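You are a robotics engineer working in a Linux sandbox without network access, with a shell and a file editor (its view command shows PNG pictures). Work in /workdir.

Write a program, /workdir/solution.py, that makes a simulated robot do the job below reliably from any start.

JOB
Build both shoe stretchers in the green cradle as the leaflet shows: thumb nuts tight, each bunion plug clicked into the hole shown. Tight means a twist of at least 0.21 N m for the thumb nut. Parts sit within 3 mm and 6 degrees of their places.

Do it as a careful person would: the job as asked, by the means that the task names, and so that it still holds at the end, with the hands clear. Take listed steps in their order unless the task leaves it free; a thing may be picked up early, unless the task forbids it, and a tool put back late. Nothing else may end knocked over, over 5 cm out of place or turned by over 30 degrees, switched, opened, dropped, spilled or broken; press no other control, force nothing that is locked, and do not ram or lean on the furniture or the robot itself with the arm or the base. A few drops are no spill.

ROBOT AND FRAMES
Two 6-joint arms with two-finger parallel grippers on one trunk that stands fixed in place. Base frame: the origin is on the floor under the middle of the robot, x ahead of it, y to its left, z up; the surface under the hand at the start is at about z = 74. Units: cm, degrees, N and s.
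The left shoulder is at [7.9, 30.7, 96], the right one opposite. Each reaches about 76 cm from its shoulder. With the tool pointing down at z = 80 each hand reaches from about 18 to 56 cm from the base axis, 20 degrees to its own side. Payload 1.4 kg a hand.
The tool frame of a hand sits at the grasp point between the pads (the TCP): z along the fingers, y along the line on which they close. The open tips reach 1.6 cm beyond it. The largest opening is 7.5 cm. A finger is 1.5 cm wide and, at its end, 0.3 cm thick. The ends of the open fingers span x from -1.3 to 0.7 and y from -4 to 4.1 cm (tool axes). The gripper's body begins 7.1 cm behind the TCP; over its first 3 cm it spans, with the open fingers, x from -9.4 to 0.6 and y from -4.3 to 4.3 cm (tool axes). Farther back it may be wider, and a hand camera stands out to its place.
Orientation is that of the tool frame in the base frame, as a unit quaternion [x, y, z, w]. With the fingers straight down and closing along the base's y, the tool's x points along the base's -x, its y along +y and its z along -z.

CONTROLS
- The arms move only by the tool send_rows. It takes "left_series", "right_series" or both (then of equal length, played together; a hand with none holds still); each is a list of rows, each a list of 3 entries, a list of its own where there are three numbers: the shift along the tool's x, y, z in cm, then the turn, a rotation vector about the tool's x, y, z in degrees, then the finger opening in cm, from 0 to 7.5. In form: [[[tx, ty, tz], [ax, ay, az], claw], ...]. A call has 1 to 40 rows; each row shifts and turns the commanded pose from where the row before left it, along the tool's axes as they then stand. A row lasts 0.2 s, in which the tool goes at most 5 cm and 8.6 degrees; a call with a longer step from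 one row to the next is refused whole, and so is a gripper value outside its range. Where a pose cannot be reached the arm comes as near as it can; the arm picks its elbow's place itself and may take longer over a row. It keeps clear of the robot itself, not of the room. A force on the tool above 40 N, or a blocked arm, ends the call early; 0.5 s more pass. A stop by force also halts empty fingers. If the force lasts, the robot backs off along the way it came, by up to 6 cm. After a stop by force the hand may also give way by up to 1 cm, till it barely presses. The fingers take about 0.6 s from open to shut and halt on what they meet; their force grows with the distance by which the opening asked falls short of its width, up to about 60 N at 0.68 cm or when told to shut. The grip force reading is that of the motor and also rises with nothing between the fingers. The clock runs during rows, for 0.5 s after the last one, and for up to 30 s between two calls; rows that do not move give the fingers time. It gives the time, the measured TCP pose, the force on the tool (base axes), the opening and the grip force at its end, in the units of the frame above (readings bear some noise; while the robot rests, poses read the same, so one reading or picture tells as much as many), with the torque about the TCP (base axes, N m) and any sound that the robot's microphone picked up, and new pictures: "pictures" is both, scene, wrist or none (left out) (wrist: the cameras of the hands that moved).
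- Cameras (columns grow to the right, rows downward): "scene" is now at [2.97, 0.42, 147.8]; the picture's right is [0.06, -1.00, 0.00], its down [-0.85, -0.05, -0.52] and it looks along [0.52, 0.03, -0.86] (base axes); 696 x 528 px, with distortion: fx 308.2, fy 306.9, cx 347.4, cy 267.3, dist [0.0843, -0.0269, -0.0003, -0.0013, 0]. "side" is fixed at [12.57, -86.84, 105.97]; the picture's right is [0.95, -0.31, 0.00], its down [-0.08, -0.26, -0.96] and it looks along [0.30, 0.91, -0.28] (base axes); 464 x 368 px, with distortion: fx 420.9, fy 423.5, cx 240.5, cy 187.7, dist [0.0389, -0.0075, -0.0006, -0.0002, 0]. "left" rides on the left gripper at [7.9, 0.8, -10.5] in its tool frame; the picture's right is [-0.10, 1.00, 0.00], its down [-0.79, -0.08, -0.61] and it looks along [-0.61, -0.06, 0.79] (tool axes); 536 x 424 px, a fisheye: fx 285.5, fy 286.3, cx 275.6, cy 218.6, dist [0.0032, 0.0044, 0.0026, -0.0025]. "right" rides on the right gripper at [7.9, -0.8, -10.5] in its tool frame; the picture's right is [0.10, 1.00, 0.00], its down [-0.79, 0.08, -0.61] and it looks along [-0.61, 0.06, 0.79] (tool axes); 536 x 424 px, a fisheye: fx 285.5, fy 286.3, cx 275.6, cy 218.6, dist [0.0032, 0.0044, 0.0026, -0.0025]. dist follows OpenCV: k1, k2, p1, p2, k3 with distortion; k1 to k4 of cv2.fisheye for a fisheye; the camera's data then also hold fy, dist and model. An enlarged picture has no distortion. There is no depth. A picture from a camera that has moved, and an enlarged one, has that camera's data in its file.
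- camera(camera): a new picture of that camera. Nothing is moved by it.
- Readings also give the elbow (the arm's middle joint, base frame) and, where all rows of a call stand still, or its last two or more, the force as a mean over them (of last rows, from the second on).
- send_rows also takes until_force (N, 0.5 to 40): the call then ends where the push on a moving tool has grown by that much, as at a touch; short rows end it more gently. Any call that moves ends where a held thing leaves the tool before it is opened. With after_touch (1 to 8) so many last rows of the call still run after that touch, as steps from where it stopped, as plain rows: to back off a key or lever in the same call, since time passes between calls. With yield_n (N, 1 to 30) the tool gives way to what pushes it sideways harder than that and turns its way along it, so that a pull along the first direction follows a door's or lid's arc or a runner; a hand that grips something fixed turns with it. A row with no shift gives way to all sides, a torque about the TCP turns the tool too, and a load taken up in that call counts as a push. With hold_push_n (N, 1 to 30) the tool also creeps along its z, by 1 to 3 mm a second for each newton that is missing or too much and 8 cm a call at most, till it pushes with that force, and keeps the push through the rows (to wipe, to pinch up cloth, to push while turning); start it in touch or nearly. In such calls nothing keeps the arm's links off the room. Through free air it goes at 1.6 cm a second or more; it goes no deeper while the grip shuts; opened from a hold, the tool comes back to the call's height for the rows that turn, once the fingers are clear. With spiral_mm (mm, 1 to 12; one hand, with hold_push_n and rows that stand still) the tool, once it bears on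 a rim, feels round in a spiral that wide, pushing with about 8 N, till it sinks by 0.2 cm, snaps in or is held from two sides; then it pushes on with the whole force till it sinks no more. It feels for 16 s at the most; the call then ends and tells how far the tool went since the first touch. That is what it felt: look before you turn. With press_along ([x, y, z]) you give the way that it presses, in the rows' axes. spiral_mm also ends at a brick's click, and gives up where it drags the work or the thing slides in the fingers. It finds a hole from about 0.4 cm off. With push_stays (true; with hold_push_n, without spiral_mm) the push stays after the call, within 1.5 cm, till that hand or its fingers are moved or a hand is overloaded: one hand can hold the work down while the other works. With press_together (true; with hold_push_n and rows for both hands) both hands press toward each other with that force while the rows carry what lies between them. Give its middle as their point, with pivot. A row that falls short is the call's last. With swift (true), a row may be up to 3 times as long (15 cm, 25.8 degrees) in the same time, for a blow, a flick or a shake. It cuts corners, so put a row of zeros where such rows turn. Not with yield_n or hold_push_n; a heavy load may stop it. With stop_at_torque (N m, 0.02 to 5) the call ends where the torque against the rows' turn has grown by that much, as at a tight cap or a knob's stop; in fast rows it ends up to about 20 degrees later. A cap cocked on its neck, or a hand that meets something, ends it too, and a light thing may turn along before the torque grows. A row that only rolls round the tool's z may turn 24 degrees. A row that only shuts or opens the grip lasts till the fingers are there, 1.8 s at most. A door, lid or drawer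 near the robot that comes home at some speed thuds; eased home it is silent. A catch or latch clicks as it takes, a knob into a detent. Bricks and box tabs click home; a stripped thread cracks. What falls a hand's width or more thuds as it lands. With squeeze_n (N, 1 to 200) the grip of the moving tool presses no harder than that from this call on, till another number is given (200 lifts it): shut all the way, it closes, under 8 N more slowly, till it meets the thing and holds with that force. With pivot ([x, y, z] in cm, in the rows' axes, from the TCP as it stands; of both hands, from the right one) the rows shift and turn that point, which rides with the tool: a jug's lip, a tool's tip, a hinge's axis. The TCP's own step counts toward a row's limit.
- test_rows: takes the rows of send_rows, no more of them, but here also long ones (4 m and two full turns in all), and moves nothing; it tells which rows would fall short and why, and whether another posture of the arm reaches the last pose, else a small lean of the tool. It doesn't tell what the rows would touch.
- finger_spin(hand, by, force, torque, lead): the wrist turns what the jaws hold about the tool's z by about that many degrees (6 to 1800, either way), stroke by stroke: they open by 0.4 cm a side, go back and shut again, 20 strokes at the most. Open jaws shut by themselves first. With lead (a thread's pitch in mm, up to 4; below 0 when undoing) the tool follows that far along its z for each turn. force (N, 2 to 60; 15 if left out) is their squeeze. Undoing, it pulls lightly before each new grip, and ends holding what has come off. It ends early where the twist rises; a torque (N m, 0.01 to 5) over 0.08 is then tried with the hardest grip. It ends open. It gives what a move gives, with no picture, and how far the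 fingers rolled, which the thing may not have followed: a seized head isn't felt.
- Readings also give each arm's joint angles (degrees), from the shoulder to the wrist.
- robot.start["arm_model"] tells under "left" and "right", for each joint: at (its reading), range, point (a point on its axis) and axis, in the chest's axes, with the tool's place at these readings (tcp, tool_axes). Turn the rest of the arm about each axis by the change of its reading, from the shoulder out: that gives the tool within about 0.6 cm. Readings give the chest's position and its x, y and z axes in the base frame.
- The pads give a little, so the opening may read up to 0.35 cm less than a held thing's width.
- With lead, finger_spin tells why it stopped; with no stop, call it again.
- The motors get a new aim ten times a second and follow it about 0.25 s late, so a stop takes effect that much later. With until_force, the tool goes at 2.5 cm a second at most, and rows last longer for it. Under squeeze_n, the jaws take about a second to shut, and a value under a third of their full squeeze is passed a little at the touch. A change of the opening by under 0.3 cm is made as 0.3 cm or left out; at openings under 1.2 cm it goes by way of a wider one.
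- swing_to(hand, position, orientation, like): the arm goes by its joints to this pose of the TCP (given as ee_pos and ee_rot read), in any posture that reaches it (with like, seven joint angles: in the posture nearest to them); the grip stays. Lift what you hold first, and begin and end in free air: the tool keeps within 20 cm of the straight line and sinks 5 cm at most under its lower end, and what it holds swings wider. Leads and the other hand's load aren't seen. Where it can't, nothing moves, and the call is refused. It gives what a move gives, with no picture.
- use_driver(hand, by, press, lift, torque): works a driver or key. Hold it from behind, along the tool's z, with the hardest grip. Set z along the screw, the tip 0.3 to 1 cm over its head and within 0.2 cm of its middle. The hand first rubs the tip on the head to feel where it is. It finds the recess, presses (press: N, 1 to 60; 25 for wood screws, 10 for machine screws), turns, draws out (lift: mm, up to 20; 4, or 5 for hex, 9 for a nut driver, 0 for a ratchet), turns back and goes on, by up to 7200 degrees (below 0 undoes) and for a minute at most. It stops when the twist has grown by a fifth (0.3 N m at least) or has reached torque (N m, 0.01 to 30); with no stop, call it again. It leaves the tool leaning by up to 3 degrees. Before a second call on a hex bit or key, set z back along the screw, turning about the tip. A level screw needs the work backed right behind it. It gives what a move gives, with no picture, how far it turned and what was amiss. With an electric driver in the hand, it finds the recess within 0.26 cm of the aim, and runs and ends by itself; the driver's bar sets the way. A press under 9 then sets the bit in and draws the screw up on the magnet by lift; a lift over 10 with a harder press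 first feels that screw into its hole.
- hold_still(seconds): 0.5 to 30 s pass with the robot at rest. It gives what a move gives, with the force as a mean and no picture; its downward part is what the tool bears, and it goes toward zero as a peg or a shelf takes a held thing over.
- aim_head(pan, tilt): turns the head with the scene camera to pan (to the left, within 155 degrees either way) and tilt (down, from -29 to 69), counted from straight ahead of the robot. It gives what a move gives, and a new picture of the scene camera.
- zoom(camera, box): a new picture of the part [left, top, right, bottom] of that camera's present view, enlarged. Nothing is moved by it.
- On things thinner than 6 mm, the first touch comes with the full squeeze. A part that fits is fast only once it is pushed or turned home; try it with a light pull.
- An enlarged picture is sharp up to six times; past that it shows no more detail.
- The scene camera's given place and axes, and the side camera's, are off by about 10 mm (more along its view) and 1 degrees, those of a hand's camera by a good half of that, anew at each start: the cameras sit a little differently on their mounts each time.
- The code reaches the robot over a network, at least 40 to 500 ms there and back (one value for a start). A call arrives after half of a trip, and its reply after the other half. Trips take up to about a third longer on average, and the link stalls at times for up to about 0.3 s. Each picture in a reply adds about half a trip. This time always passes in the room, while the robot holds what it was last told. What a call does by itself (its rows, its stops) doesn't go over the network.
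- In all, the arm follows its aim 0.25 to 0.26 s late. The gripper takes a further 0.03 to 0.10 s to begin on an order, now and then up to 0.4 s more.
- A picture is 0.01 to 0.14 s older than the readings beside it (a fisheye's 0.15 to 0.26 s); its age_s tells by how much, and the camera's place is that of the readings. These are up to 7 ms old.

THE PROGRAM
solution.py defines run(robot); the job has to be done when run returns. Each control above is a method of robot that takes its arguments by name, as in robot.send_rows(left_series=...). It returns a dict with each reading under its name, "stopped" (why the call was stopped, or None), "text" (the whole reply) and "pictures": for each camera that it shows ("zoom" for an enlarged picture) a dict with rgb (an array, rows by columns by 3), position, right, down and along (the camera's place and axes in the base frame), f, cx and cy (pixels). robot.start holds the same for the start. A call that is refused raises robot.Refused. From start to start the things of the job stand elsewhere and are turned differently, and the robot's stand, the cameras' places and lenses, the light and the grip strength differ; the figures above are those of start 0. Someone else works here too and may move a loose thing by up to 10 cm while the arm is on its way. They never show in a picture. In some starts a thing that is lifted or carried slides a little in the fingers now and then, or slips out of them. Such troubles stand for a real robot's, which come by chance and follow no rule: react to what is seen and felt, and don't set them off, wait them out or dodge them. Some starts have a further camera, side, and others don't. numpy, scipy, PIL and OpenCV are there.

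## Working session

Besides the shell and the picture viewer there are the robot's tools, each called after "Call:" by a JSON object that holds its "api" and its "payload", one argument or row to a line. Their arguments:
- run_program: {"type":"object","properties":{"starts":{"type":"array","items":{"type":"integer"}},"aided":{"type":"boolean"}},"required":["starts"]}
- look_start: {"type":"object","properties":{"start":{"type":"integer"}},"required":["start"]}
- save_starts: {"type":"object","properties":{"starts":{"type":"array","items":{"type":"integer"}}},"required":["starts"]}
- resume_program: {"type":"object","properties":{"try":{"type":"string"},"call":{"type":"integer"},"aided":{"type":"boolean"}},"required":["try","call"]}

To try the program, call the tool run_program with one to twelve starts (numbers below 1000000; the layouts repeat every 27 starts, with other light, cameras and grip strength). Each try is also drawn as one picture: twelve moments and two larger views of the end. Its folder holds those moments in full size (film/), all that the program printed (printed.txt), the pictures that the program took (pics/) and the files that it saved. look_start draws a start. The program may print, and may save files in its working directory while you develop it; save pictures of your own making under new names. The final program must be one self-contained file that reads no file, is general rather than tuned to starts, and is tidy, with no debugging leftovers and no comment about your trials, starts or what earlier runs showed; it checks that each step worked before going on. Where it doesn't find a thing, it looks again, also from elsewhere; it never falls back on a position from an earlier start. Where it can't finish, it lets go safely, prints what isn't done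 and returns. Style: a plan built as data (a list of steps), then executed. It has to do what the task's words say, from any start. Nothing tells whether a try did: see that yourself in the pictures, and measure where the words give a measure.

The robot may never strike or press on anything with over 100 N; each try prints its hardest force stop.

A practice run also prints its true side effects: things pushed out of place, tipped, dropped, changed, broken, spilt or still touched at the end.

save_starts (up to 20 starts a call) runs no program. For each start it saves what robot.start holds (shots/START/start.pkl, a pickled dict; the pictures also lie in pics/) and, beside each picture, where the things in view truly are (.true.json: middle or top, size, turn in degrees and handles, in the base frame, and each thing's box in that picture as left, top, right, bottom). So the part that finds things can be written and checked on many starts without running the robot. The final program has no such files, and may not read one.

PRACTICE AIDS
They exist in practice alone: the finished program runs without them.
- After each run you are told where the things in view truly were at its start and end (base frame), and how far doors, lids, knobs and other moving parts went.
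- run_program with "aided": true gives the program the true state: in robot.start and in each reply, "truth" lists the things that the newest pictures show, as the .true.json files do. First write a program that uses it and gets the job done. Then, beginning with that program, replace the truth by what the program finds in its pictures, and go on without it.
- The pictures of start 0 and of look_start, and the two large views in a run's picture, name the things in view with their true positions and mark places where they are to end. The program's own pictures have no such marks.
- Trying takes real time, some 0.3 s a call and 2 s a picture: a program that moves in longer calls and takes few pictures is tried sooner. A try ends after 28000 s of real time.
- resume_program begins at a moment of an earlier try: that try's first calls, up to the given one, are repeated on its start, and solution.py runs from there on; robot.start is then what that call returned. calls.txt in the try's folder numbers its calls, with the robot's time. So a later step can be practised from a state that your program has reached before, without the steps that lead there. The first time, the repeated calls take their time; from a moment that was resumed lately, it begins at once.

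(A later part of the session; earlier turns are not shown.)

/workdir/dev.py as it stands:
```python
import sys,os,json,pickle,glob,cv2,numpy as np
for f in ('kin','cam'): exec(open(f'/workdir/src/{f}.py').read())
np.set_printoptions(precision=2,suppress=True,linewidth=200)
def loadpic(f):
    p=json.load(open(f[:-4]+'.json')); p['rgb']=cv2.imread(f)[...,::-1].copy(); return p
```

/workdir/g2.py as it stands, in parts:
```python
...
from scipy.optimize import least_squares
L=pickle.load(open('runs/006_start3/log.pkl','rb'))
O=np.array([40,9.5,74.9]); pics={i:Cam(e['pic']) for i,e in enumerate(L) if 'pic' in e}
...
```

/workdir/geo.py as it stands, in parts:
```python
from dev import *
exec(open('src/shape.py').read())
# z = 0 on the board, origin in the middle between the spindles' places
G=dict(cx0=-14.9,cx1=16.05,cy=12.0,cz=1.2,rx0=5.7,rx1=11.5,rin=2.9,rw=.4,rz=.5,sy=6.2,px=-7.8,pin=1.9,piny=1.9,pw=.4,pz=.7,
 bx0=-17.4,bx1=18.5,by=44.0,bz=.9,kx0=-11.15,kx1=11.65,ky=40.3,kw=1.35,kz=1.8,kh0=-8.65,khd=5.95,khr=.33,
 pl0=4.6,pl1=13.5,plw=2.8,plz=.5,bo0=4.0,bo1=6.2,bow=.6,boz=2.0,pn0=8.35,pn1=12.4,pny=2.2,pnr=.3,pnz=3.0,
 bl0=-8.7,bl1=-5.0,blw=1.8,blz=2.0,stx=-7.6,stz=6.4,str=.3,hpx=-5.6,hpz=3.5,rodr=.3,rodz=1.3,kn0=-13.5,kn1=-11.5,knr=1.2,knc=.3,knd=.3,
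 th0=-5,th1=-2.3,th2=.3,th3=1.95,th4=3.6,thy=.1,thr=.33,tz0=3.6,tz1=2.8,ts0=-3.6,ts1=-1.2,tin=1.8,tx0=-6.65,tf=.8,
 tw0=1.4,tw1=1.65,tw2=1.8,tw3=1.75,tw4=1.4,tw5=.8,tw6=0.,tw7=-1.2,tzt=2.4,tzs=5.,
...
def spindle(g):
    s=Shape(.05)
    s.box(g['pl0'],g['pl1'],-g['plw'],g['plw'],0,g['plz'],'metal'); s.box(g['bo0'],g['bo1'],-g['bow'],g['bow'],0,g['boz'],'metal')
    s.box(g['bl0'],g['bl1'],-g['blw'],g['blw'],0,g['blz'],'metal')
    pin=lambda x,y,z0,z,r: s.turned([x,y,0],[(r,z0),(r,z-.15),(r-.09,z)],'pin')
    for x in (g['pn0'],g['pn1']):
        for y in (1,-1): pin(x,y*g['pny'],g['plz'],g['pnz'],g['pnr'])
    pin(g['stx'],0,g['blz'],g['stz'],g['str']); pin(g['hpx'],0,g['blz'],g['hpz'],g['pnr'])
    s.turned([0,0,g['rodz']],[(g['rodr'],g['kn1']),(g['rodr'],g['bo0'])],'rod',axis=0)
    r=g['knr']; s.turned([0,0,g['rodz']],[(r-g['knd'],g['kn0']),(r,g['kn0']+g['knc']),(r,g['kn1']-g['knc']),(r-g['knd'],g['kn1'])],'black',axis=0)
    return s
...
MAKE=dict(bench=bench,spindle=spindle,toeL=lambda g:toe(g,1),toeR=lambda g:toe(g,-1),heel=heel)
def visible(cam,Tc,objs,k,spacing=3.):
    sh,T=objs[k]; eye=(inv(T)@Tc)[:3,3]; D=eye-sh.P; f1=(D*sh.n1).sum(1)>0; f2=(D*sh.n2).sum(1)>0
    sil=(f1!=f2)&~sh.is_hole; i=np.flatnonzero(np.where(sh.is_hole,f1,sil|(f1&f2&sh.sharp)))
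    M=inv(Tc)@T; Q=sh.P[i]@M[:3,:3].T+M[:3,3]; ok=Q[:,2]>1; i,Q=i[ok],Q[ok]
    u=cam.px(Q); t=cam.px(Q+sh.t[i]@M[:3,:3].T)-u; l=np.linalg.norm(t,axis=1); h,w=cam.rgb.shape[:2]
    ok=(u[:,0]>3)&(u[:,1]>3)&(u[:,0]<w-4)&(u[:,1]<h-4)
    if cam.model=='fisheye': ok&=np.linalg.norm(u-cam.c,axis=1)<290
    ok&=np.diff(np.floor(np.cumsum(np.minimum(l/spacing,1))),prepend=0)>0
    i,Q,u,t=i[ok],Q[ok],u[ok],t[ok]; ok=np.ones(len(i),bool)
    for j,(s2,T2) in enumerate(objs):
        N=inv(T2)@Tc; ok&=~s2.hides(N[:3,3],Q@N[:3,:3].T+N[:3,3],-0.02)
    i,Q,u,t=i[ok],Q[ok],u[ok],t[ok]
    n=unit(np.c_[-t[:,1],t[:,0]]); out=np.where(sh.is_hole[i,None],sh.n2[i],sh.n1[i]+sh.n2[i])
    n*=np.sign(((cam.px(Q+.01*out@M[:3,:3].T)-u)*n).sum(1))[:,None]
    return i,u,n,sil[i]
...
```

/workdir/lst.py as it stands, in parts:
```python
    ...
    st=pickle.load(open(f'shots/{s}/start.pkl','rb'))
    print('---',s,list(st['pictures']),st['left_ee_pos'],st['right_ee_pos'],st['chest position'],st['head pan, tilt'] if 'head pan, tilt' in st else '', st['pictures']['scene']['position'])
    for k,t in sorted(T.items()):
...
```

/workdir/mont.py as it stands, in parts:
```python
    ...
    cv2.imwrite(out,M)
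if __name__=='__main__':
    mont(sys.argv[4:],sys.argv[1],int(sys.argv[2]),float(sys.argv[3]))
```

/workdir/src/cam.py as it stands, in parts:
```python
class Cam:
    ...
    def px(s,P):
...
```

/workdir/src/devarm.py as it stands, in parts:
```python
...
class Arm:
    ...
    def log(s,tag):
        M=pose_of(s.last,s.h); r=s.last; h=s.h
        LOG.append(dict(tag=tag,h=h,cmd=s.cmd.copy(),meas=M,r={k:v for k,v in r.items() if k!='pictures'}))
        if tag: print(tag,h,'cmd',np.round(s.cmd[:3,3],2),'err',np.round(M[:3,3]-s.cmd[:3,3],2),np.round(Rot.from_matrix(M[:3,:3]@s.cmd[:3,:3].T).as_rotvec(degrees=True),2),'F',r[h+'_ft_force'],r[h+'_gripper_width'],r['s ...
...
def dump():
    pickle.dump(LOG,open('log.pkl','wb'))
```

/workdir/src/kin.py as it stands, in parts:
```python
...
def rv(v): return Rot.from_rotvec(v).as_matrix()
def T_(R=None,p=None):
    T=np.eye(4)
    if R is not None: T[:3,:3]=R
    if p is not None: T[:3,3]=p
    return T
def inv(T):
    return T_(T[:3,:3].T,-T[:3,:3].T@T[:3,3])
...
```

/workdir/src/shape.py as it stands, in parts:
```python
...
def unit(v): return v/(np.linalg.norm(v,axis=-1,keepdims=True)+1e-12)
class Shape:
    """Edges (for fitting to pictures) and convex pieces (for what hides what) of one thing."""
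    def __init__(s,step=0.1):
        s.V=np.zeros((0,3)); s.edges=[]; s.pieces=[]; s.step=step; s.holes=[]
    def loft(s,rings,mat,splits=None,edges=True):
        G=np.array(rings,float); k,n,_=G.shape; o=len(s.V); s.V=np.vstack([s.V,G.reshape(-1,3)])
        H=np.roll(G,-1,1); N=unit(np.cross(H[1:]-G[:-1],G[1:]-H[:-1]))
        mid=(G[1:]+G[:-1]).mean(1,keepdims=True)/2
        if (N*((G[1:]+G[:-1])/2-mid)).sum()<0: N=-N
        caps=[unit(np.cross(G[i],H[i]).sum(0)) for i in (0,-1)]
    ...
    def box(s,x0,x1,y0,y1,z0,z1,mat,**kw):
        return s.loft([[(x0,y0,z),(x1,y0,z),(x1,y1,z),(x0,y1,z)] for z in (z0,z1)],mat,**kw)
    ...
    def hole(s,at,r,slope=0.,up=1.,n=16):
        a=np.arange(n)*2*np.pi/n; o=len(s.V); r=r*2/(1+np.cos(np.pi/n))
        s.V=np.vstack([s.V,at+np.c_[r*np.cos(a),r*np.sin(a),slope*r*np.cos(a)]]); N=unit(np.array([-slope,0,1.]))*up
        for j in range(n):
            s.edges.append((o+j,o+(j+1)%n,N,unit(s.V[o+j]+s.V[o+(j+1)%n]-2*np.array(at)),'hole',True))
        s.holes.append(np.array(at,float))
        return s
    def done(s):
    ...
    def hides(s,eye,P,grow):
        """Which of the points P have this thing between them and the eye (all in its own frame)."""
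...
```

View /workdir/viz/m.png

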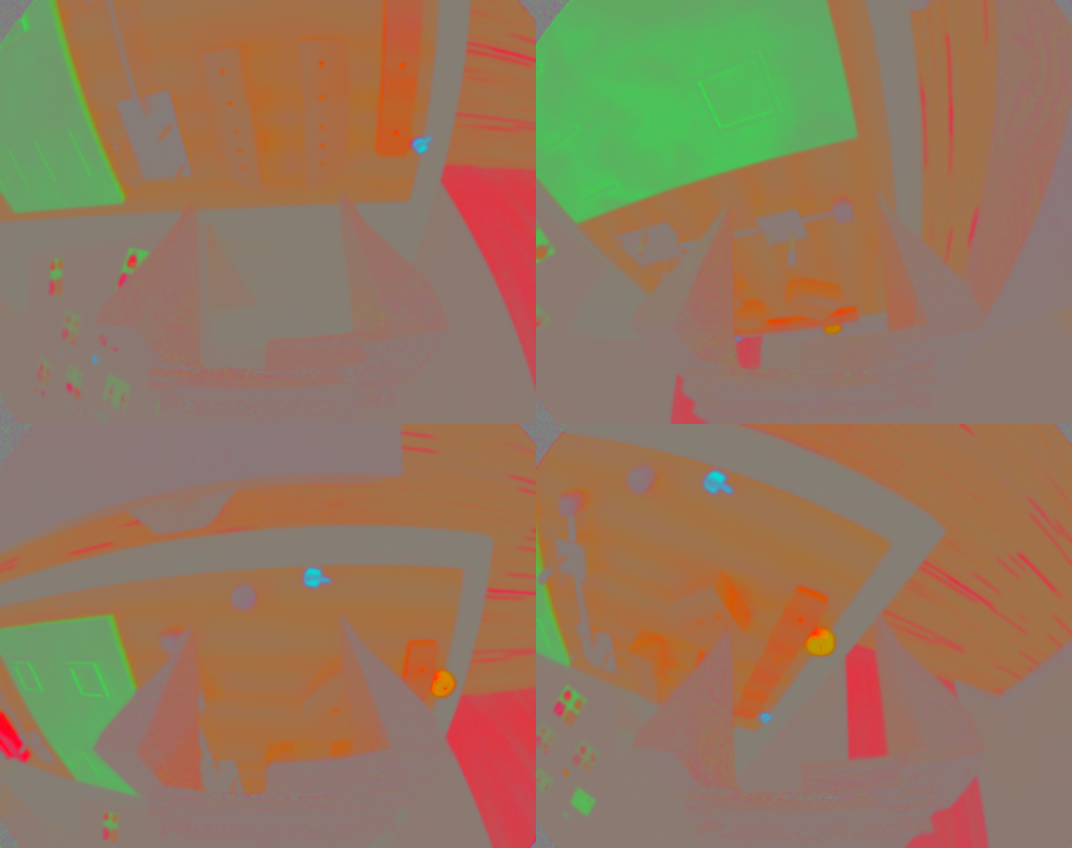

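```bash
cd /workdir; cat > src/fit.py <<'EOF'
# Weights on the step of (log R/G, log G/B, log brightness) from outside to inside an outline,
# and on the size of the brightness step whatever its sign.
STEP={'green':(-4,0,0,0),'board':(0,5,0,0),'metal':(0,-5,0,.5),'pin':(0,-4,0,1.5),'rod':(0,-3,0,0),'cedar':(4,0,0,.5),
      'beech':(2,2,0,2.5),'rack':(4,0,-1,.5),'blue':(-1.2,-1.2,0,0),'black':(0,-1,-1.3,0),'brass':(1,2.5,0,0),
      'hole':(0,0,-2,0),'rail':(0,0,0,2.5),'crease':(0,0,0,2.5),'finger':(0,0,-1.3,0)}
def tones(rgb):
    f=np.log(np.asarray(rgb,np.float32)+8)
    return np.stack([f[...,0]-f[...,1],f[...,1]-f[...,2],f.mean(-1)],-1)
def twist(x): return T_(rv(x[3:]),x[:3])
def untwist(T): return np.r_[T[:3,3],Rot.from_matrix(T[:3,:3]).as_rotvec()]
def apply(T,P): return np.asarray(P,float)@T[:3,:3].T+T[:3,3]
def outline(cam,M,shape,blockers,spacing=3.):
    """Visible edge points of a shape at pose M in the camera's frame: index, place, pixel, outward normal, kind."""
    D=inv(M)[:3,3]-shape.P; f1=(D*shape.n1).sum(1)>0; f2=(D*shape.n2).sum(1)>0
    sil=(f1!=f2)|shape.is_hole; i=np.flatnonzero(np.where(shape.is_hole,f1,sil|(f1&f2&shape.sharp)))
    Q=apply(M,shape.P[i]); ok=Q[:,2]>1; i,Q=i[ok],Q[ok]
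    u=cam.px(Q); t=cam.px(Q+shape.t[i]@M[:3,:3].T)-u; h,w=cam.rgb.shape[:2]
    ok=(u[:,0]>3)&(u[:,1]>3)&(u[:,0]<w-4)&(u[:,1]<h-4)
    if cam.model=='fisheye': ok&=np.linalg.norm(u-cam.c,axis=1)<285
    if cam.model=='radial': ok&=np.hypot(Q[:,0],Q[:,1])<1.4*Q[:,2]
    dense=np.where(shape.is_hole[i],2.,1.)
    ok&=np.diff(np.floor(np.cumsum(np.minimum(dense*np.linalg.norm(t,axis=1)/spacing,1))),prepend=0)>0
    i,Q,u,t=i[ok],Q[ok],u[ok],t[ok]
    for other,M2,grow in blockers:
        N=inv(M2); ok=~other.hides(N[:3,3],apply(N,Q),-0.02 if other is shape and M2 is M else grow); i,Q,u,t=i[ok],Q[ok],u[ok],t[ok]
    n=unit(np.c_[-t[:,1],t[:,0]]); out=np.where(shape.is_hole[i,None],shape.n2[i],shape.n1[i]+shape.n2[i])
    n*=np.where(((cam.px(Q+.01*out@M[:3,:3].T)-u)*n).sum(1)<0,-1,1)[:,None]
    return i,Q,u,n,np.where(sil[i],shape.mat[i],'crease')
def edge_peaks(cam,u,n,kind,reach,keep=4):
    """Along each normal: the offsets of the likeliest edges, and how well each suits its material."""
    k=np.arange(-reach-3,reach+4); t=np.c_[-n[:,1],n[:,0]]; prof=0
    if not hasattr(cam,'smooth'): cam.smooth=cv2.GaussianBlur(cam.rgb.astype(np.float32),(0,0),.6)
    for side in (-1.,0.,1.):
        X=((u+side*t)[:,None]+k[None,:,None]*n[:,None]).astype(np.float32)
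        prof=prof+cv2.remap(cam.smooth,X[...,0],X[...,1],cv2.INTER_LINEAR,borderMode=cv2.BORDER_REPLICATE)/3
    g=np.linalg.norm(prof[:,2:]-prof[:,:-2],axis=2); lo,mid,hi=g[:,1:-3],g[:,2:-2],g[:,3:-1]
    F=tones(prof); d=(F[:,:-6]+F[:,1:-5]-F[:,5:-1]-F[:,6:])/2
    W=np.array([STEP[m] for m in kind]); q=(d*W[:,None,:3]).sum(2)+np.abs(d[...,2])*W[:,3:]
    q=np.where((mid>lo)&(mid>=hi),np.clip(q-.1,0,1)*mid/(mid+8),0)
    pos=k[3:-3]+.5*(hi-lo)/np.maximum(2*mid-lo-hi,1e-6)
    j=np.argsort(-q,1)[:,:keep]
    return np.take_along_axis(pos,j,1),np.take_along_axis(q,j,1)
def px_jacobian(cam,Q,u,n):
    return np.stack([((cam.px(Q+1e-3*e)-u)*n).sum(1)*1e3 for e in np.eye(3)],1)
def twist_jacobian(g,Q,M):
    """Change of the edge offsets with a small motion of frame M, in M's own axes."""
    return np.c_[g@M[:3,:3],np.cross(Q-M[:3,3],g)@M[:3,:3]]
def search(J,pos,q,sigma,reach,rng):
    """The motion, within its likely range, that lays the most edge points on edges."""
    pick=rng.permutation(len(J))[:300]; J,pos,q=J[pick],pos[pick],q[pick]
    k=np.arange(-reach-1,reach+1.1,.5); mean=np.zeros(len(sigma)); L=np.diag(sigma); best=mean
    for width in np.geomspace(max(reach/6,1.2),1.,6):
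        table=(q[:,None]*np.exp(-.5*((k[None,:,None]-pos[:,None])/width)**2)).max(2); table[:,[0,-1]]=0
        X=mean+rng.standard_normal((700,len(sigma)))@L.T; X[0]=best
        at=np.clip(np.round((X@J.T+reach+1)*2),0,len(k)-1).astype(int)
        score=table[np.arange(len(J)),at].sum(1)*60/max(len(J),60)-.25*((X/sigma)**2).sum(1)
        top=X[np.argsort(-score)[:25]]; best=top[0]; mean=(top.mean(0)+best)/2
        L=np.linalg.cholesky(1.5*np.atleast_2d(np.cov(top.T))+np.diag((sigma*.03)**2))
    return best
def settle(J,pos,q,info,off,x,widths,noise):
    """Robust least squares on the edge offsets. info: the prior's weight; off: how far the estimate already is from it."""
    for width in widths:
        e=q*np.exp(-.5*((pos-(J@x)[:,None])/width)**2); w=e.sum(1); aim=(e*pos).sum(1)/(w+1e-12); w=w/(w+.15)
        H=J.T@(J*(w/noise**2)[:,None])+info; x=np.linalg.solve(H,J.T@(w*aim/noise**2)-info@off)
    return x,H,w,aim
EOF
python3 - <<'EOF'
s=open('/workdir/geo.py').read()
s=s[:s.index('def visible')].replace("exec(open('src/shape.py').read())","exec(open('src/shape.py').read()); exec(open('src/fit.py').read())").replace("'wood'","'beech'")
s+='''
G.update(pl0=4.4,plz=.45,bo0=4.1,boz=2.2,bow=.63,pn0=7.7,pn1=12.1,pnz=3.3,pnz0=3.7,th0=-5.2,th1=-2.55,th2=.12,th3=1.87,th4=3.6,thy=-.2,tz1=2.65,tzt=2.3)
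def draw(cam,Tc,objs,sc=1):
    im=cv2.resize(cam.rgb[...,::-1],None,fx=sc,fy=sc,interpolation=cv2.INTER_CUBIC)
    B=[(sh,inv(Tc)@T,-.02) for sh,T in objs]
    for sh,M,_ in B:
        i,Q,u,n,kind=outline(cam,M,sh,B,3./sc)
        for p,s in zip(np.round((u+.5)*sc-.5).astype(int),kind): im[p[1],p[0]]=(0,0,255) if s!='crease' else (255,255,0)
    return im
def tile(ims,cols,out='viz/m.png'):
    h=max(i.shape[0] for i in ims); w=max(i.shape[1] for i in ims); M=np.zeros(((len(ims)+cols-1)//cols*h,cols*w,3),np.uint8)
    for k,i in enumerate(ims): M[k//cols*h:k//cols*h+i.shape[0],k%cols*w:k%cols*w+i.shape[1]]=i
    cv2.imwrite(out,M)
'''
s=s.replace("pin(x,y*g['pny'],g['plz'],g['pnz'],g['pnr'])","pin(x,y*g['pny'],g['plz'],g['pnz0'] if x<10 else g['pnz'],g['pnr'])")
open('/workdir/geo.py','w').write(s)
EOF
cat > g3.py <<'EOF'
from geo import *
import time
L=pickle.load(open('runs/006_start3/log.pkl','rb'))
O=np.array([40,9.5,74.9]); pics={i:Cam(e['pic']) for i,e in enumerate(L) if 'pic' in e and 'fing' not in e['tag']}
for c in pics.values(): c.T[:3,3]-=O
groups=[[2,3,4,5,6]]+[[i,i+1] for i in range(10,96,5)]
yaw=lambda a,x,y:T_(rv([0,0,np.radians(a)]),[x,y,0])
things=[('bench',np.eye(4)),('spindle',yaw(0,0,18.5)),('spindle',yaw(0,0,-18.5)),('toeL',yaw(0,8.1,34.4)),('toeR',yaw(0,8.1,26.65)),('heel',yaw(134,-5.7,32.5))]
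fing=Shape(.1)
for m in (1,-1): fing.loft([[(x0,m*3.5,z),(x1,m*3.5,z),(x1,m*y,z),(x0,m*y,z)] for x0,x1,y,z in [(-1.5,1,4.5,2.),(-9,1.4,8,-7)]],'finger')
fing.box(-10,1.5,-8,8,-12,-6,'finger').done()
st=pickle.load(open('shots/3/start.pkl','rb')); X=inv(T_(Rot.from_quat(st['left_ee_rot']).as_matrix(),st['left_ee_pos']))@Cam(st['pictures']['left']).T
print(X)
def collect(g,Tc,S,things,reach):
    B=[(S[n],inv(Tc)@T,-.02) for n,T in things]; out=[]
    for i in g:
        cam=pics[i]
        for k,(sh,M,_) in enumerate(B):
            idx,Q,u,n,kind=outline(cam,M,sh,B+([(fing,inv(X),.2)] if g[0]!=2 else []),4.)
            if len(idx)<3: continue
            pos,q=edge_peaks(cam,u,n,kind,reach); out.append((k,idx,Q,M,px_jacobian(cam,Q,u,n),pos,q,kind))
    return out
if __name__=='__main__':
    S={n:f(G).done() for n,f in MAKE.items()}; Ts=[]; rng=np.random.default_rng(0); ims=[]
    for g in groups:
        t=time.time(); Tc=pics[g[0]].T.copy(); sig=np.r_[[.7]*3,[.05]*3] if g[0]!=2 else np.r_[[1.]*3,[.012]*3]
        for it,reach in enumerate((40,15,6,4)):
            o=collect(g[:1] if g[0]!=2 else g,Tc,S,things,reach); J=-np.vstack([twist_jacobian(e[4],e[2],np.eye(4)) for e in o]); pos=np.vstack([e[5] for e in o]); q=np.vstack([e[6] for e in o])
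            x=search(J,pos,q,sig/(1+2*it),reach,rng) if it<2 else np.zeros(6)
            x,H,w,aim=settle(J,pos,q,np.diag(sig**-2.),np.zeros(6),x,[3,2,2,1.5,1.5,1.2],3.); Tc=Tc@twist(x)
        d=Tc@inv(pics[g[0]].T); print(g,Tc[:3,3]-pics[g[0]].T[:3,3],np.degrees(untwist(d)[3:]),round(w.mean(),2),round(time.time()-t,2)); Ts.append(Tc)
        ims.append(draw(pics[g[0]],Tc,[(S[n],T) for n,T in things]))
    pickle.dump(Ts,open('Ts.pkl','wb')); tile([ims[i] for i in (1,2,4,8,12,16)],3)
EOF
python3 g3.py
```

```text
[[ -0.1   -0.79  -0.61   7.91]
 [  1.    -0.08  -0.06   0.74]
 [ -0.    -0.61   0.79 -10.46]
 [  0.     0.     0.     1.  ]]
[2, 3, 4, 5, 6] [0.38 0.06 1.2 ] [ 0.42 -0.72 -0.  ] 0.55 0.59
[10, 11] [-0.56  0.97  0.32] [-3.26  0.85  0.69] 0.65 0.16
[15, 16] [0.04 0.02 0.13] [-1.84  0.45  1.5 ] 0.55 0.16
[20, 21] [-0.5  -0.05  0.78] [-2.44  1.21  0.93] 0.56 0.14
[25, 26] [ 0.    0.32 -0.18] [-3.41  0.65 -0.76] 0.59 0.15
[30, 31] [-0.49  1.06  0.5 ] [-2.45  1.82  0.54] 0.66 0.15
[35, 36] [0.15 0.28 0.64] [-1.69  2.7   1.17] 0.65 0.15
[40, 41] [0.28 0.9  0.85] [-2.27  1.73  1.45] 0.61 0.17
[45, 46] [-0.05  0.14  1.05] [-2.22  2.96  1.1 ] 0.64 0.14
[50, 51] [ 0.5   0.38 -0.44] [-2.59  1.4   0.85] 0.53 0.16
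[55, 56] [-0.1   0.79  0.39] [-3.37  0.72  1.62] 0.62 0.17
[60, 61] [-0.54 -0.49  0.39] [-1.92  1.2   0.5 ] 0.55 0.16
[65, 66] [0.2  0.78 0.44] [-3.41  0.83  1.13] 0.71 0.15
[70, 71] [-0.18 -0.31  0.58] [-2.47  1.62  0.8 ] 0.59 0.15
[75, 76] [-0.13 -0.09  0.23] [-3.76 -0.58  0.15] 0.6 0.15
[80, 81] [0.62 1.36 0.41] [-0.96  2.72  1.31] 0.59 0.17
[85, 86] [ 0.8   0.81 -0.26] [-1.17  2.81  0.46] 0.62 0.15
[90, 91] [-0.01  1.21  0.39] [-1.02  2.6   0.74] 0.59 0.16
[95, 96] [ 0.59  0.92 -0.15] [-1.52  2.17  0.7 ] 0.69 0.15
```

View /workdir/viz/m.png

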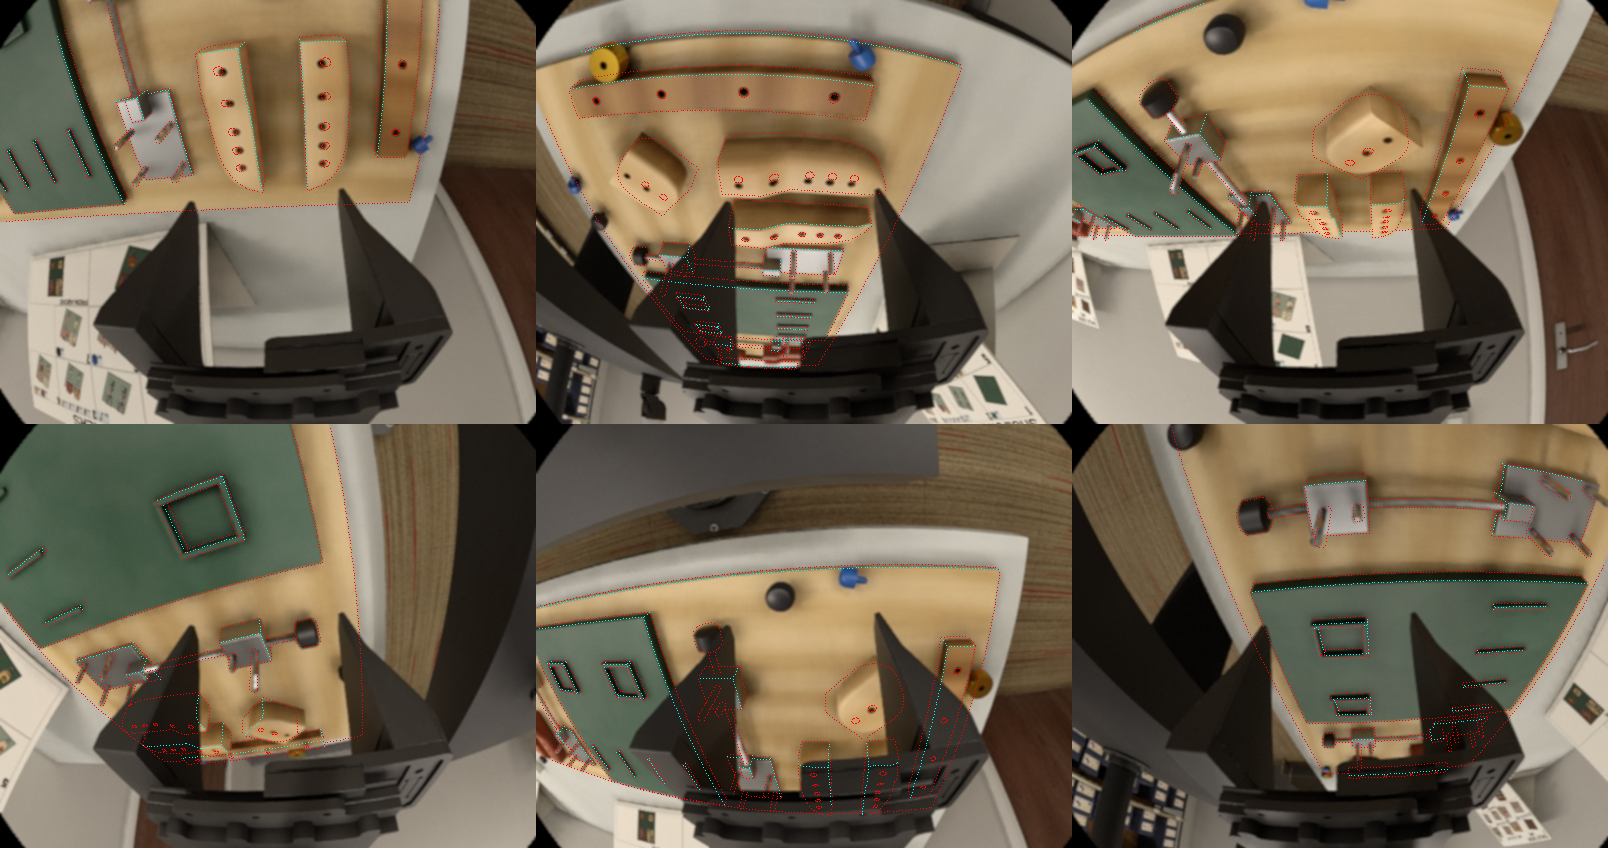

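```bash
cd /workdir; python3 - <<'EOF'
s=open('/workdir/geo.py').read()
s=s.replace("    s.loft(rings,'beech')\n    for x in (g['hh0'],g['hh1']): s.hole([x,0","    s.loft(np.array(rings)*[-1,1,1],'beech')\n    for x in (g['hh0'],g['hh1']): s.hole([-x,0")
s+="\nG.update(thy=-.3)\nif os.path.exists('G.json'): G.update(json.load(open('G.json')))\n"
open('/workdir/geo.py','w').write(s)
EOF
cat > g4.py <<'EOF'
from g3 import *
Ts=pickle.load(open('Ts.pkl','rb'))
fixed={'kn0','pl1','tx0','tz0','hx0','hx1','hz','stz','tin','plw','bz','tw2'}
keys=[k for k in G if k not in fixed]; G0=dict(G); nk=len(keys); ng=len(groups); nt=len(things)
if os.path.exists('things.pkl'): things=pickle.load(open('things.pkl','rb'))
for it,(reach,wd) in enumerate([(14,6),(12,5),(10,4),(8,3),(6,2),(5,1.5),(4,1.2),(4,1.),(4,1.),(4,1.)]):
    S={n:f(G).done() for n,f in MAKE.items()}; dV={n:[] for n in S}
    for k in keys:
        g=dict(G); g[k]+=1e-3
        for n,f in MAKE.items(): dV[n].append((f(g).V-S[n].V)*1e3) if (it==0 or (n,k) in used) else dV[n].append(0*S[n].V)
    dV={n:np.array(v) for n,v in dV.items()}
    if it==0: used={(n,k) for n in S for j,k in enumerate(keys) if np.abs(dV[n][j]).max()>1e-6}
    Js=[];P=[];Qs=[]
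    for gi,g in enumerate(groups):
        for k,idx,Q,M,gr,pos,q,kind in collect(g,Ts[gi],S,things,reach):
            J=np.zeros((len(idx),nk+6*ng+3*nt),np.float32); n=things[k][0]; sh=S[n]
            d=dV[n][:,sh.a[idx]]*(1-sh.frac[idx])+dV[n][:,sh.b[idx]]*sh.frac[idx]
            J[:,:nk]=np.einsum('kij,ij->ik',d,gr@M[:3,:3]); J[:,nk+6*gi:nk+6*gi+6]=-twist_jacobian(gr,Q,np.eye(4))
            J[:,nk+6*ng+3*k:nk+6*ng+3*k+3]=twist_jacobian(gr,Q,M)[:,[0,1,5]]; Js.append(J);P.append(pos);Qs.append(q)
    sig=np.r_[[.3]*nk,np.tile([1,1,1,.05,.05,.05],ng),[1e-4]*9,np.tile([.3,.3,.03],nt-3)]
    off=np.zeros(len(sig)); off[:nk]=[G[k]-G0[k] for k in keys]
    x,H,w,aim=settle(np.vstack(Js),np.vstack(P),np.vstack(Qs),np.diag(sig**-2.),off,np.zeros(len(sig)),[wd]*4,2.)
    for j,k in enumerate(keys): G[k]+=x[j]
    Ts=[T@twist(x[nk+6*i:nk+6*i+6]) for i,T in enumerate(Ts)]
    things=[(n,T@yaw(np.degrees(e[2]),e[0],e[1])) for (n,T),e in zip(things,x[nk+6*ng:].reshape(-1,3))]
    print(it,round(w.mean(),3),round(float(np.sqrt((w*(aim-np.vstack(Js)@x)**2).sum()/w.sum())),3),end='; ')
print(); print({k:round(float(v),2) for k,v in G.items()}); print([(n,untwist(T)[[0,1,5]].round(2).tolist()) for n,T in things])
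json.dump(G,open('G.json','w')); pickle.dump(Ts,open('Ts.pkl','wb')); pickle.dump(things,open('things.pkl','wb'))
S={n:f(G).done() for n,f in MAKE.items()}
tile([draw(pics[groups[i][1]],Ts[i],[(S[n],T) for n,T in things]) for i in (1,2,6,8,11,15)],3)
EOF
time python3 g4.py
```

```text
[[ -0.1   -0.79  -0.61   7.91]
 [  1.    -0.08  -0.06   0.74]
 [ -0.    -0.61   0.79 -10.46]
 [  0.     0.     0.     1.  ]]
0 0.777 2.023; 1 0.783 1.77; 2 0.769 1.543; 3 0.747 1.317; 4 0.708 1.055; 5 0.676 0.885; 6 0.648 0.817; 7 0.619 0.751; 8 0.621 0.744; 9 0.621 0.742; 
{'cx0': -14.89, 'cx1': 15.92, 'cy': 11.93, 'cz': 1.34, 'rx0': 5.61, 'rx1': 11.55, 'rin': 2.91, 'rw': -0.02, 'rz': 0.04, 'sy': 6.22, 'px': -7.95, 'pin': 2.01, 'piny': 1.91, 'pw': 0.35, 'pz': 0.56, 'bx0': -17.36, 'bx1': 18.35, 'by': 43.87, 'bz': 0.9, 'kx0': -10.93, 'kx1': 11.98, 'ky': 40.49, 'kw': 1.4, 'kz': 1.32, 'kh0': -8.43, 'khd': 5.99, 'khr': 0.33, 'pl0': 4.58, 'pl1': 13.5, 'plw': 2.8, 'plz': 0.5, 'bo0': 4.17, 'bo1': 6.23, 'bow': 0.62, 'boz': 2.27, 'pn0': 7.76, 'pn1': 12.06, 'pny': 2.11, 'pnr': 0.25, 'pnz': 3.4, 'bl0': -8.78, 'bl1': -5.12, 'blw': 1.75, 'blz': 2.09, 'stx': -7.78, 'stz': 6.4, 'str': 0.16, 'hpx': -5.76, 'hpz': 3.76, 'rodr': 0.19, 'rodz': 1.49, 'kn0': -13.5, 'kn1': -11.53, 'knr': 1.22, 'knc': 0.3, 'knd': 0.47, 'th0': -5.04, 'th1': -2.44, 'th2': 0.17, 'th3': 1.86, 'th4': 3.56, 'thy': -0.48, 'thr': 0.32, 'tz0': 3.6, 'tz1': 2.67, 'ts0': -3.67, 'ts1': -1.41, 'tin': 1.8, 'tx0': -6.65, 'tf': 0.89, 'tw0': 1.36, 'tw1': 1.56, 'tw2': 1.8, 'tw3': 1.77, 'tw4': 1.61, 'tw5': 1.1, 'tw6': 0.38, 'tw7': -0.89, 'tzt': 1.85, 'tzs': 5.0, 'hx0': -3.1, 'hx1': 3.1, 'hw': 2.71, 'hz': 2.8, 'hf': 0.52, 'hh0': -2.0, 'hh1': 0.11, 'hhr': 0.34, 'hcx': 0.73, 'hw1': 2.69, 'pnz0': 3.83}
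[('bench', [0.0, 0.0, 0.0]), ('spindle', [0.0, 18.5, -0.0]), ('spindle', [-0.0, -18.5, 0.0]), ('toeL', [8.13, 34.36, 0.0]), ('toeR', [8.14, 26.61, -0.0]), ('heel', [-5.67, 32.47, 2.35])]
real	0m15.779s
user	0m20.015s
sys	0m1.189s
```

View /workdir/viz/m.png

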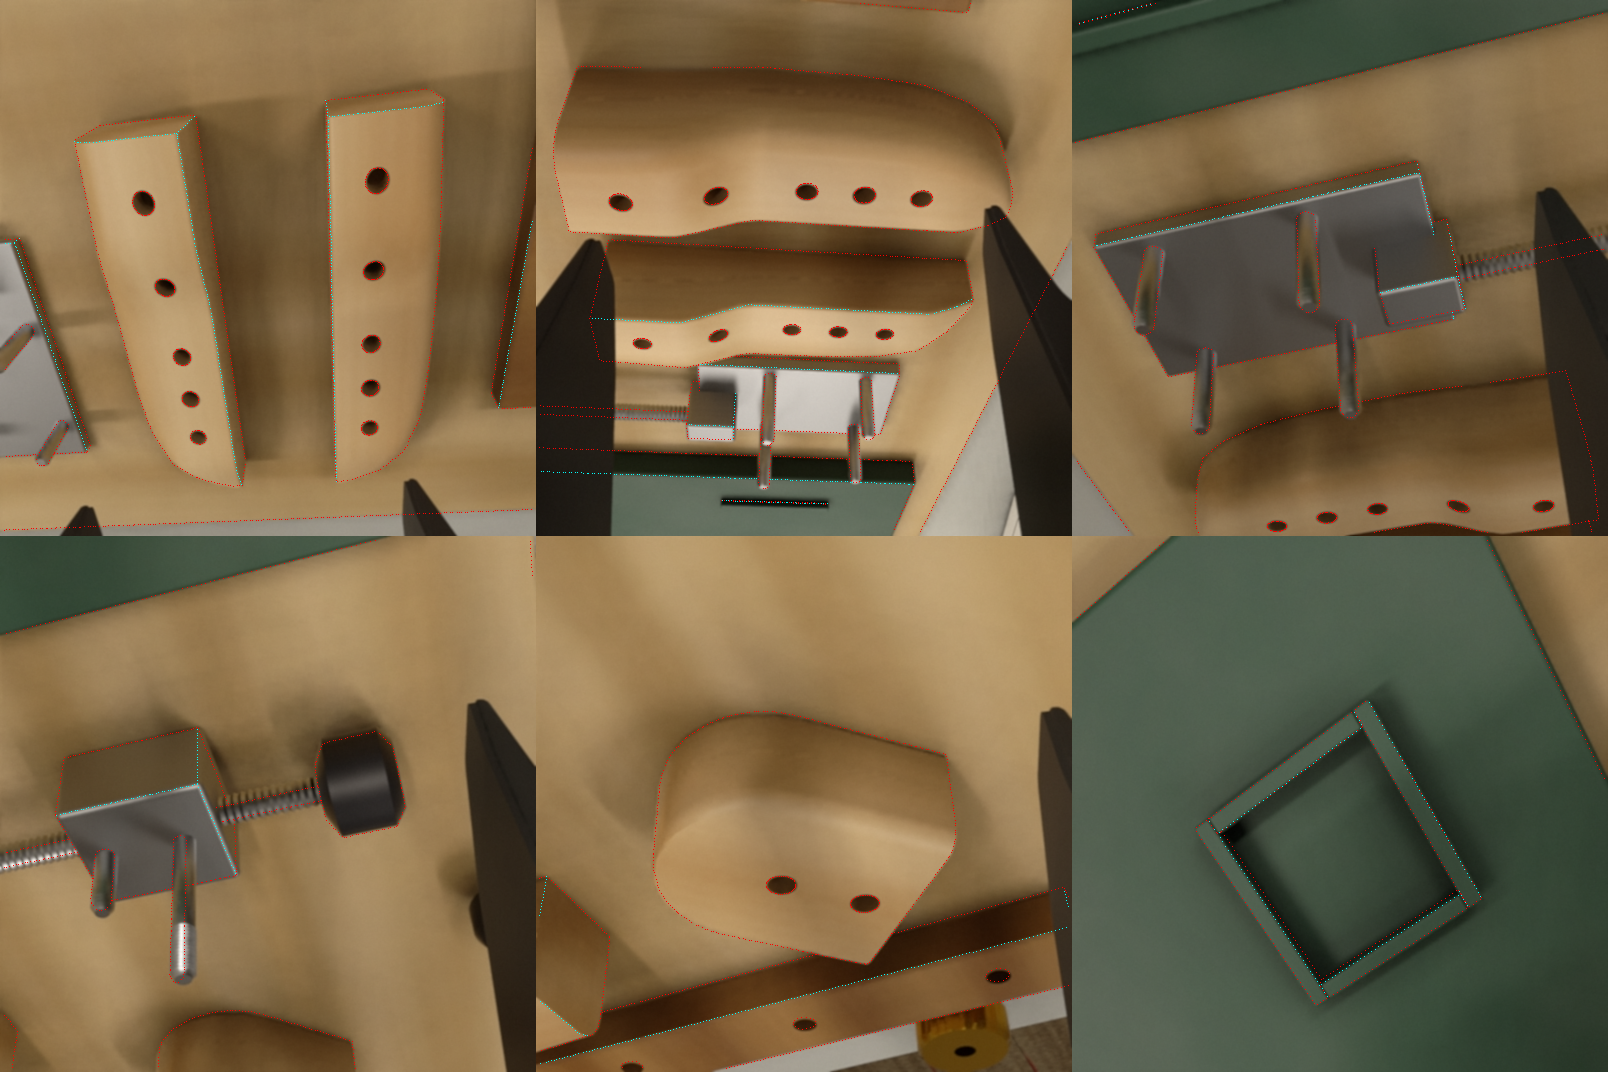

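```bash
cd /workdir; python3 - <<'EOF'
import json
G=json.load(open('G.json')); G.update(rw=.4,rz=.5,rin=2.9,str=.3,rodr=.33,pnr=.28,pin=1.95,piny=1.95,pw=.4,pz=.6,khd=6.0); json.dump(G,open('G.json','w'))
s=open('g4.py').read()
s=s.replace("[(14,6),(12,5),(10,4),(8,3),(6,2),(5,1.5),(4,1.2)","[(5,2),(5,1.5),(5,1.5),(4,1.2),(4,1.2),(4,1.2)").replace("fixed={'kn0','pl1','tx0','tz0','hx0','hx1','hz','stz','tin','plw','bz','tw2'}","fixed={'str','rodr','pnr','tx0','hx0','tin','khd'}")
s=s.replace("(1,2,6,8,11,15)],3)","(8,15,18)],3)")
open('g4.py','w').write(s)
EOF
python3 g4.py | tail -3; python3 g4.py | tail -3
```

```text
0 0.7 0.991; 1 0.673 0.872; 2 0.673 0.872; 3 0.645 0.799; 4 0.645 0.795; 5 0.645 0.794; 6 0.618 0.738; 7 0.618 0.736; 8 0.618 0.736; 
{'cx0': -14.87, 'cx1': 15.93, 'cy': 11.93, 'cz': 1.33, 'rx0': 5.57, 'rx1': 11.53, 'rin': 2.9, 'rw': 0.42, 'rz': 0.5, 'sy': 6.2, 'px': -7.92, 'pin': 2.01, 'piny': 1.91, 'pw': 0.35, 'pz': 0.57, 'bx0': -17.35, 'bx1': 18.35, 'by': 43.84, 'bz': 0.78, 'kx0': -10.91, 'kx1': 11.98, 'ky': 40.46, 'kw': 1.4, 'kz': 1.31, 'kh0': -8.44, 'khd': 6.0, 'khr': 0.33, 'pl0': 4.59, 'pl1': 13.48, 'plw': 2.77, 'plz': 0.52, 'bo0': 4.18, 'bo1': 6.23, 'bow': 0.62, 'boz': 2.28, 'pn0': 7.73, 'pn1': 12.03, 'pny': 2.13, 'pnr': 0.28, 'pnz': 3.39, 'bl0': -8.74, 'bl1': -5.09, 'blw': 1.75, 'blz': 2.08, 'stx': -7.88, 'stz': 6.32, 'str': 0.3, 'hpx': -5.78, 'hpz': 3.95, 'rodr': 0.33, 'rodz': 1.36, 'kn0': -13.46, 'kn1': -11.49, 'knr': 1.24, 'knc': 0.29, 'knd': 0.46, 'th0': -5.04, 'th1': -2.44, 'th2': 0.16, 'th3': 1.86, 'th4': 3.56, 'thy': -0.48, 'thr': 0.32, 'tz0': 3.6, 'tz1': 2.68, 'ts0': -3.65, 'ts1': -1.43, 'tin': 1.8, 'tx0': -6.65, 'tf': 0.88, 'tw0': 1.36, 'tw1': 1.56, 'tw2': 1.77, 'tw3': 1.77, 'tw4': 1.6, 'tw5': 1.08, 'tw6': 0.36, 'tw7': -0.91, 'tzt': 1.83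, 'tzs': 5.0, 'hx0': -3.1, 'hx1': 3.21, 'hw': 2.7, 'hz': 2.8, 'hf': 0.52, 'hh0': -2.0, 'hh1': 0.11, 'hhr': 0.34, 'hcx': 0.62, 'hw1': 2.69, 'pnz0': 3.81}
[('bench', [0.0, 0.0, 0.0]), ('spindle', [0.0, 18.5, -0.0]), ('spindle', [-0.0, -18.5, 0.0]), ('toeL', [8.13, 34.34, 0.0]), ('toeR', [8.15, 26.59, -0.0]), ('heel', [-5.66, 32.45, 2.34])]
0 0.703 0.989; 1 0.674 0.871; 2 0.673 0.872; 3 0.645 0.799; 4 0.646 0.797; 5 0.646 0.797; 6 0.618 0.74; 7 0.619 0.739; 8 0.619 0.739; 
{'cx0': -14.87, 'cx1': 15.93, 'cy': 11.93, 'cz': 1.33, 'rx0': 5.57, 'rx1': 11.53, 'rin': 2.9, 'rw': 0.42, 'rz': 0.5, 'sy': 6.2, 'px': -7.92, 'pin': 2.01, 'piny': 1.91, 'pw': 0.35, 'pz': 0.57, 'bx0': -17.35, 'bx1': 18.35, 'by': 43.84, 'bz': 0.77, 'kx0': -10.91, 'kx1': 11.98, 'ky': 40.46, 'kw': 1.4, 'kz': 1.31, 'kh0': -8.44, 'khd': 6.0, 'khr': 0.33, 'pl0': 4.59, 'pl1': 13.48, 'plw': 2.77, 'plz': 0.52, 'bo0': 4.18, 'bo1': 6.23, 'bow': 0.62, 'boz': 2.28, 'pn0': 7.72, 'pn1': 12.03, 'pny': 2.13, 'pnr': 0.28, 'pnz': 3.39, 'bl0': -8.74, 'bl1': -5.1, 'blw': 1.72, 'blz': 2.14, 'stx': -7.87, 'stz': 6.31, 'str': 0.3, 'hpx': -5.77, 'hpz': 3.93, 'rodr': 0.33, 'rodz': 1.36, 'kn0': -13.45, 'kn1': -11.49, 'knr': 1.24, 'knc': 0.29, 'knd': 0.45, 'th0': -5.04, 'th1': -2.44, 'th2': 0.16, 'th3': 1.86, 'th4': 3.56, 'thy': -0.48, 'thr': 0.32, 'tz0': 3.6, 'tz1': 2.68, 'ts0': -3.65, 'ts1': -1.43, 'tin': 1.8, 'tx0': -6.65, 'tf': 0.88, 'tw0': 1.36, 'tw1': 1.56, 'tw2': 1.77, 'tw3': 1.77, 'tw4': 1.6, 'tw5': 1.08, 'tw6': 0.36, 'tw7': -0.91, 'tzt': 1.83, 'tzs': 5.0, 'hx0': -3.1, 'hx1': 3.2, 'hw': 2.7, 'hz': 2.8, 'hf': 0.52, 'hh0': -2.0, 'hh1': 0.11, 'hhr': 0.34, 'hcx': 0.6, 'hw1': 2.69, 'pnz0': 3.81}
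[('bench', [0.0, -0.0, 0.0]), ('spindle', [0.0, 18.5, -0.0]), ('spindle', [-0.0, -18.5, 0.0]), ('toeL', [8.13, 34.34, 0.0]), ('toeR', [8.14, 26.59, -0.0]), ('heel', [-5.66, 32.45, 2.34])]
```

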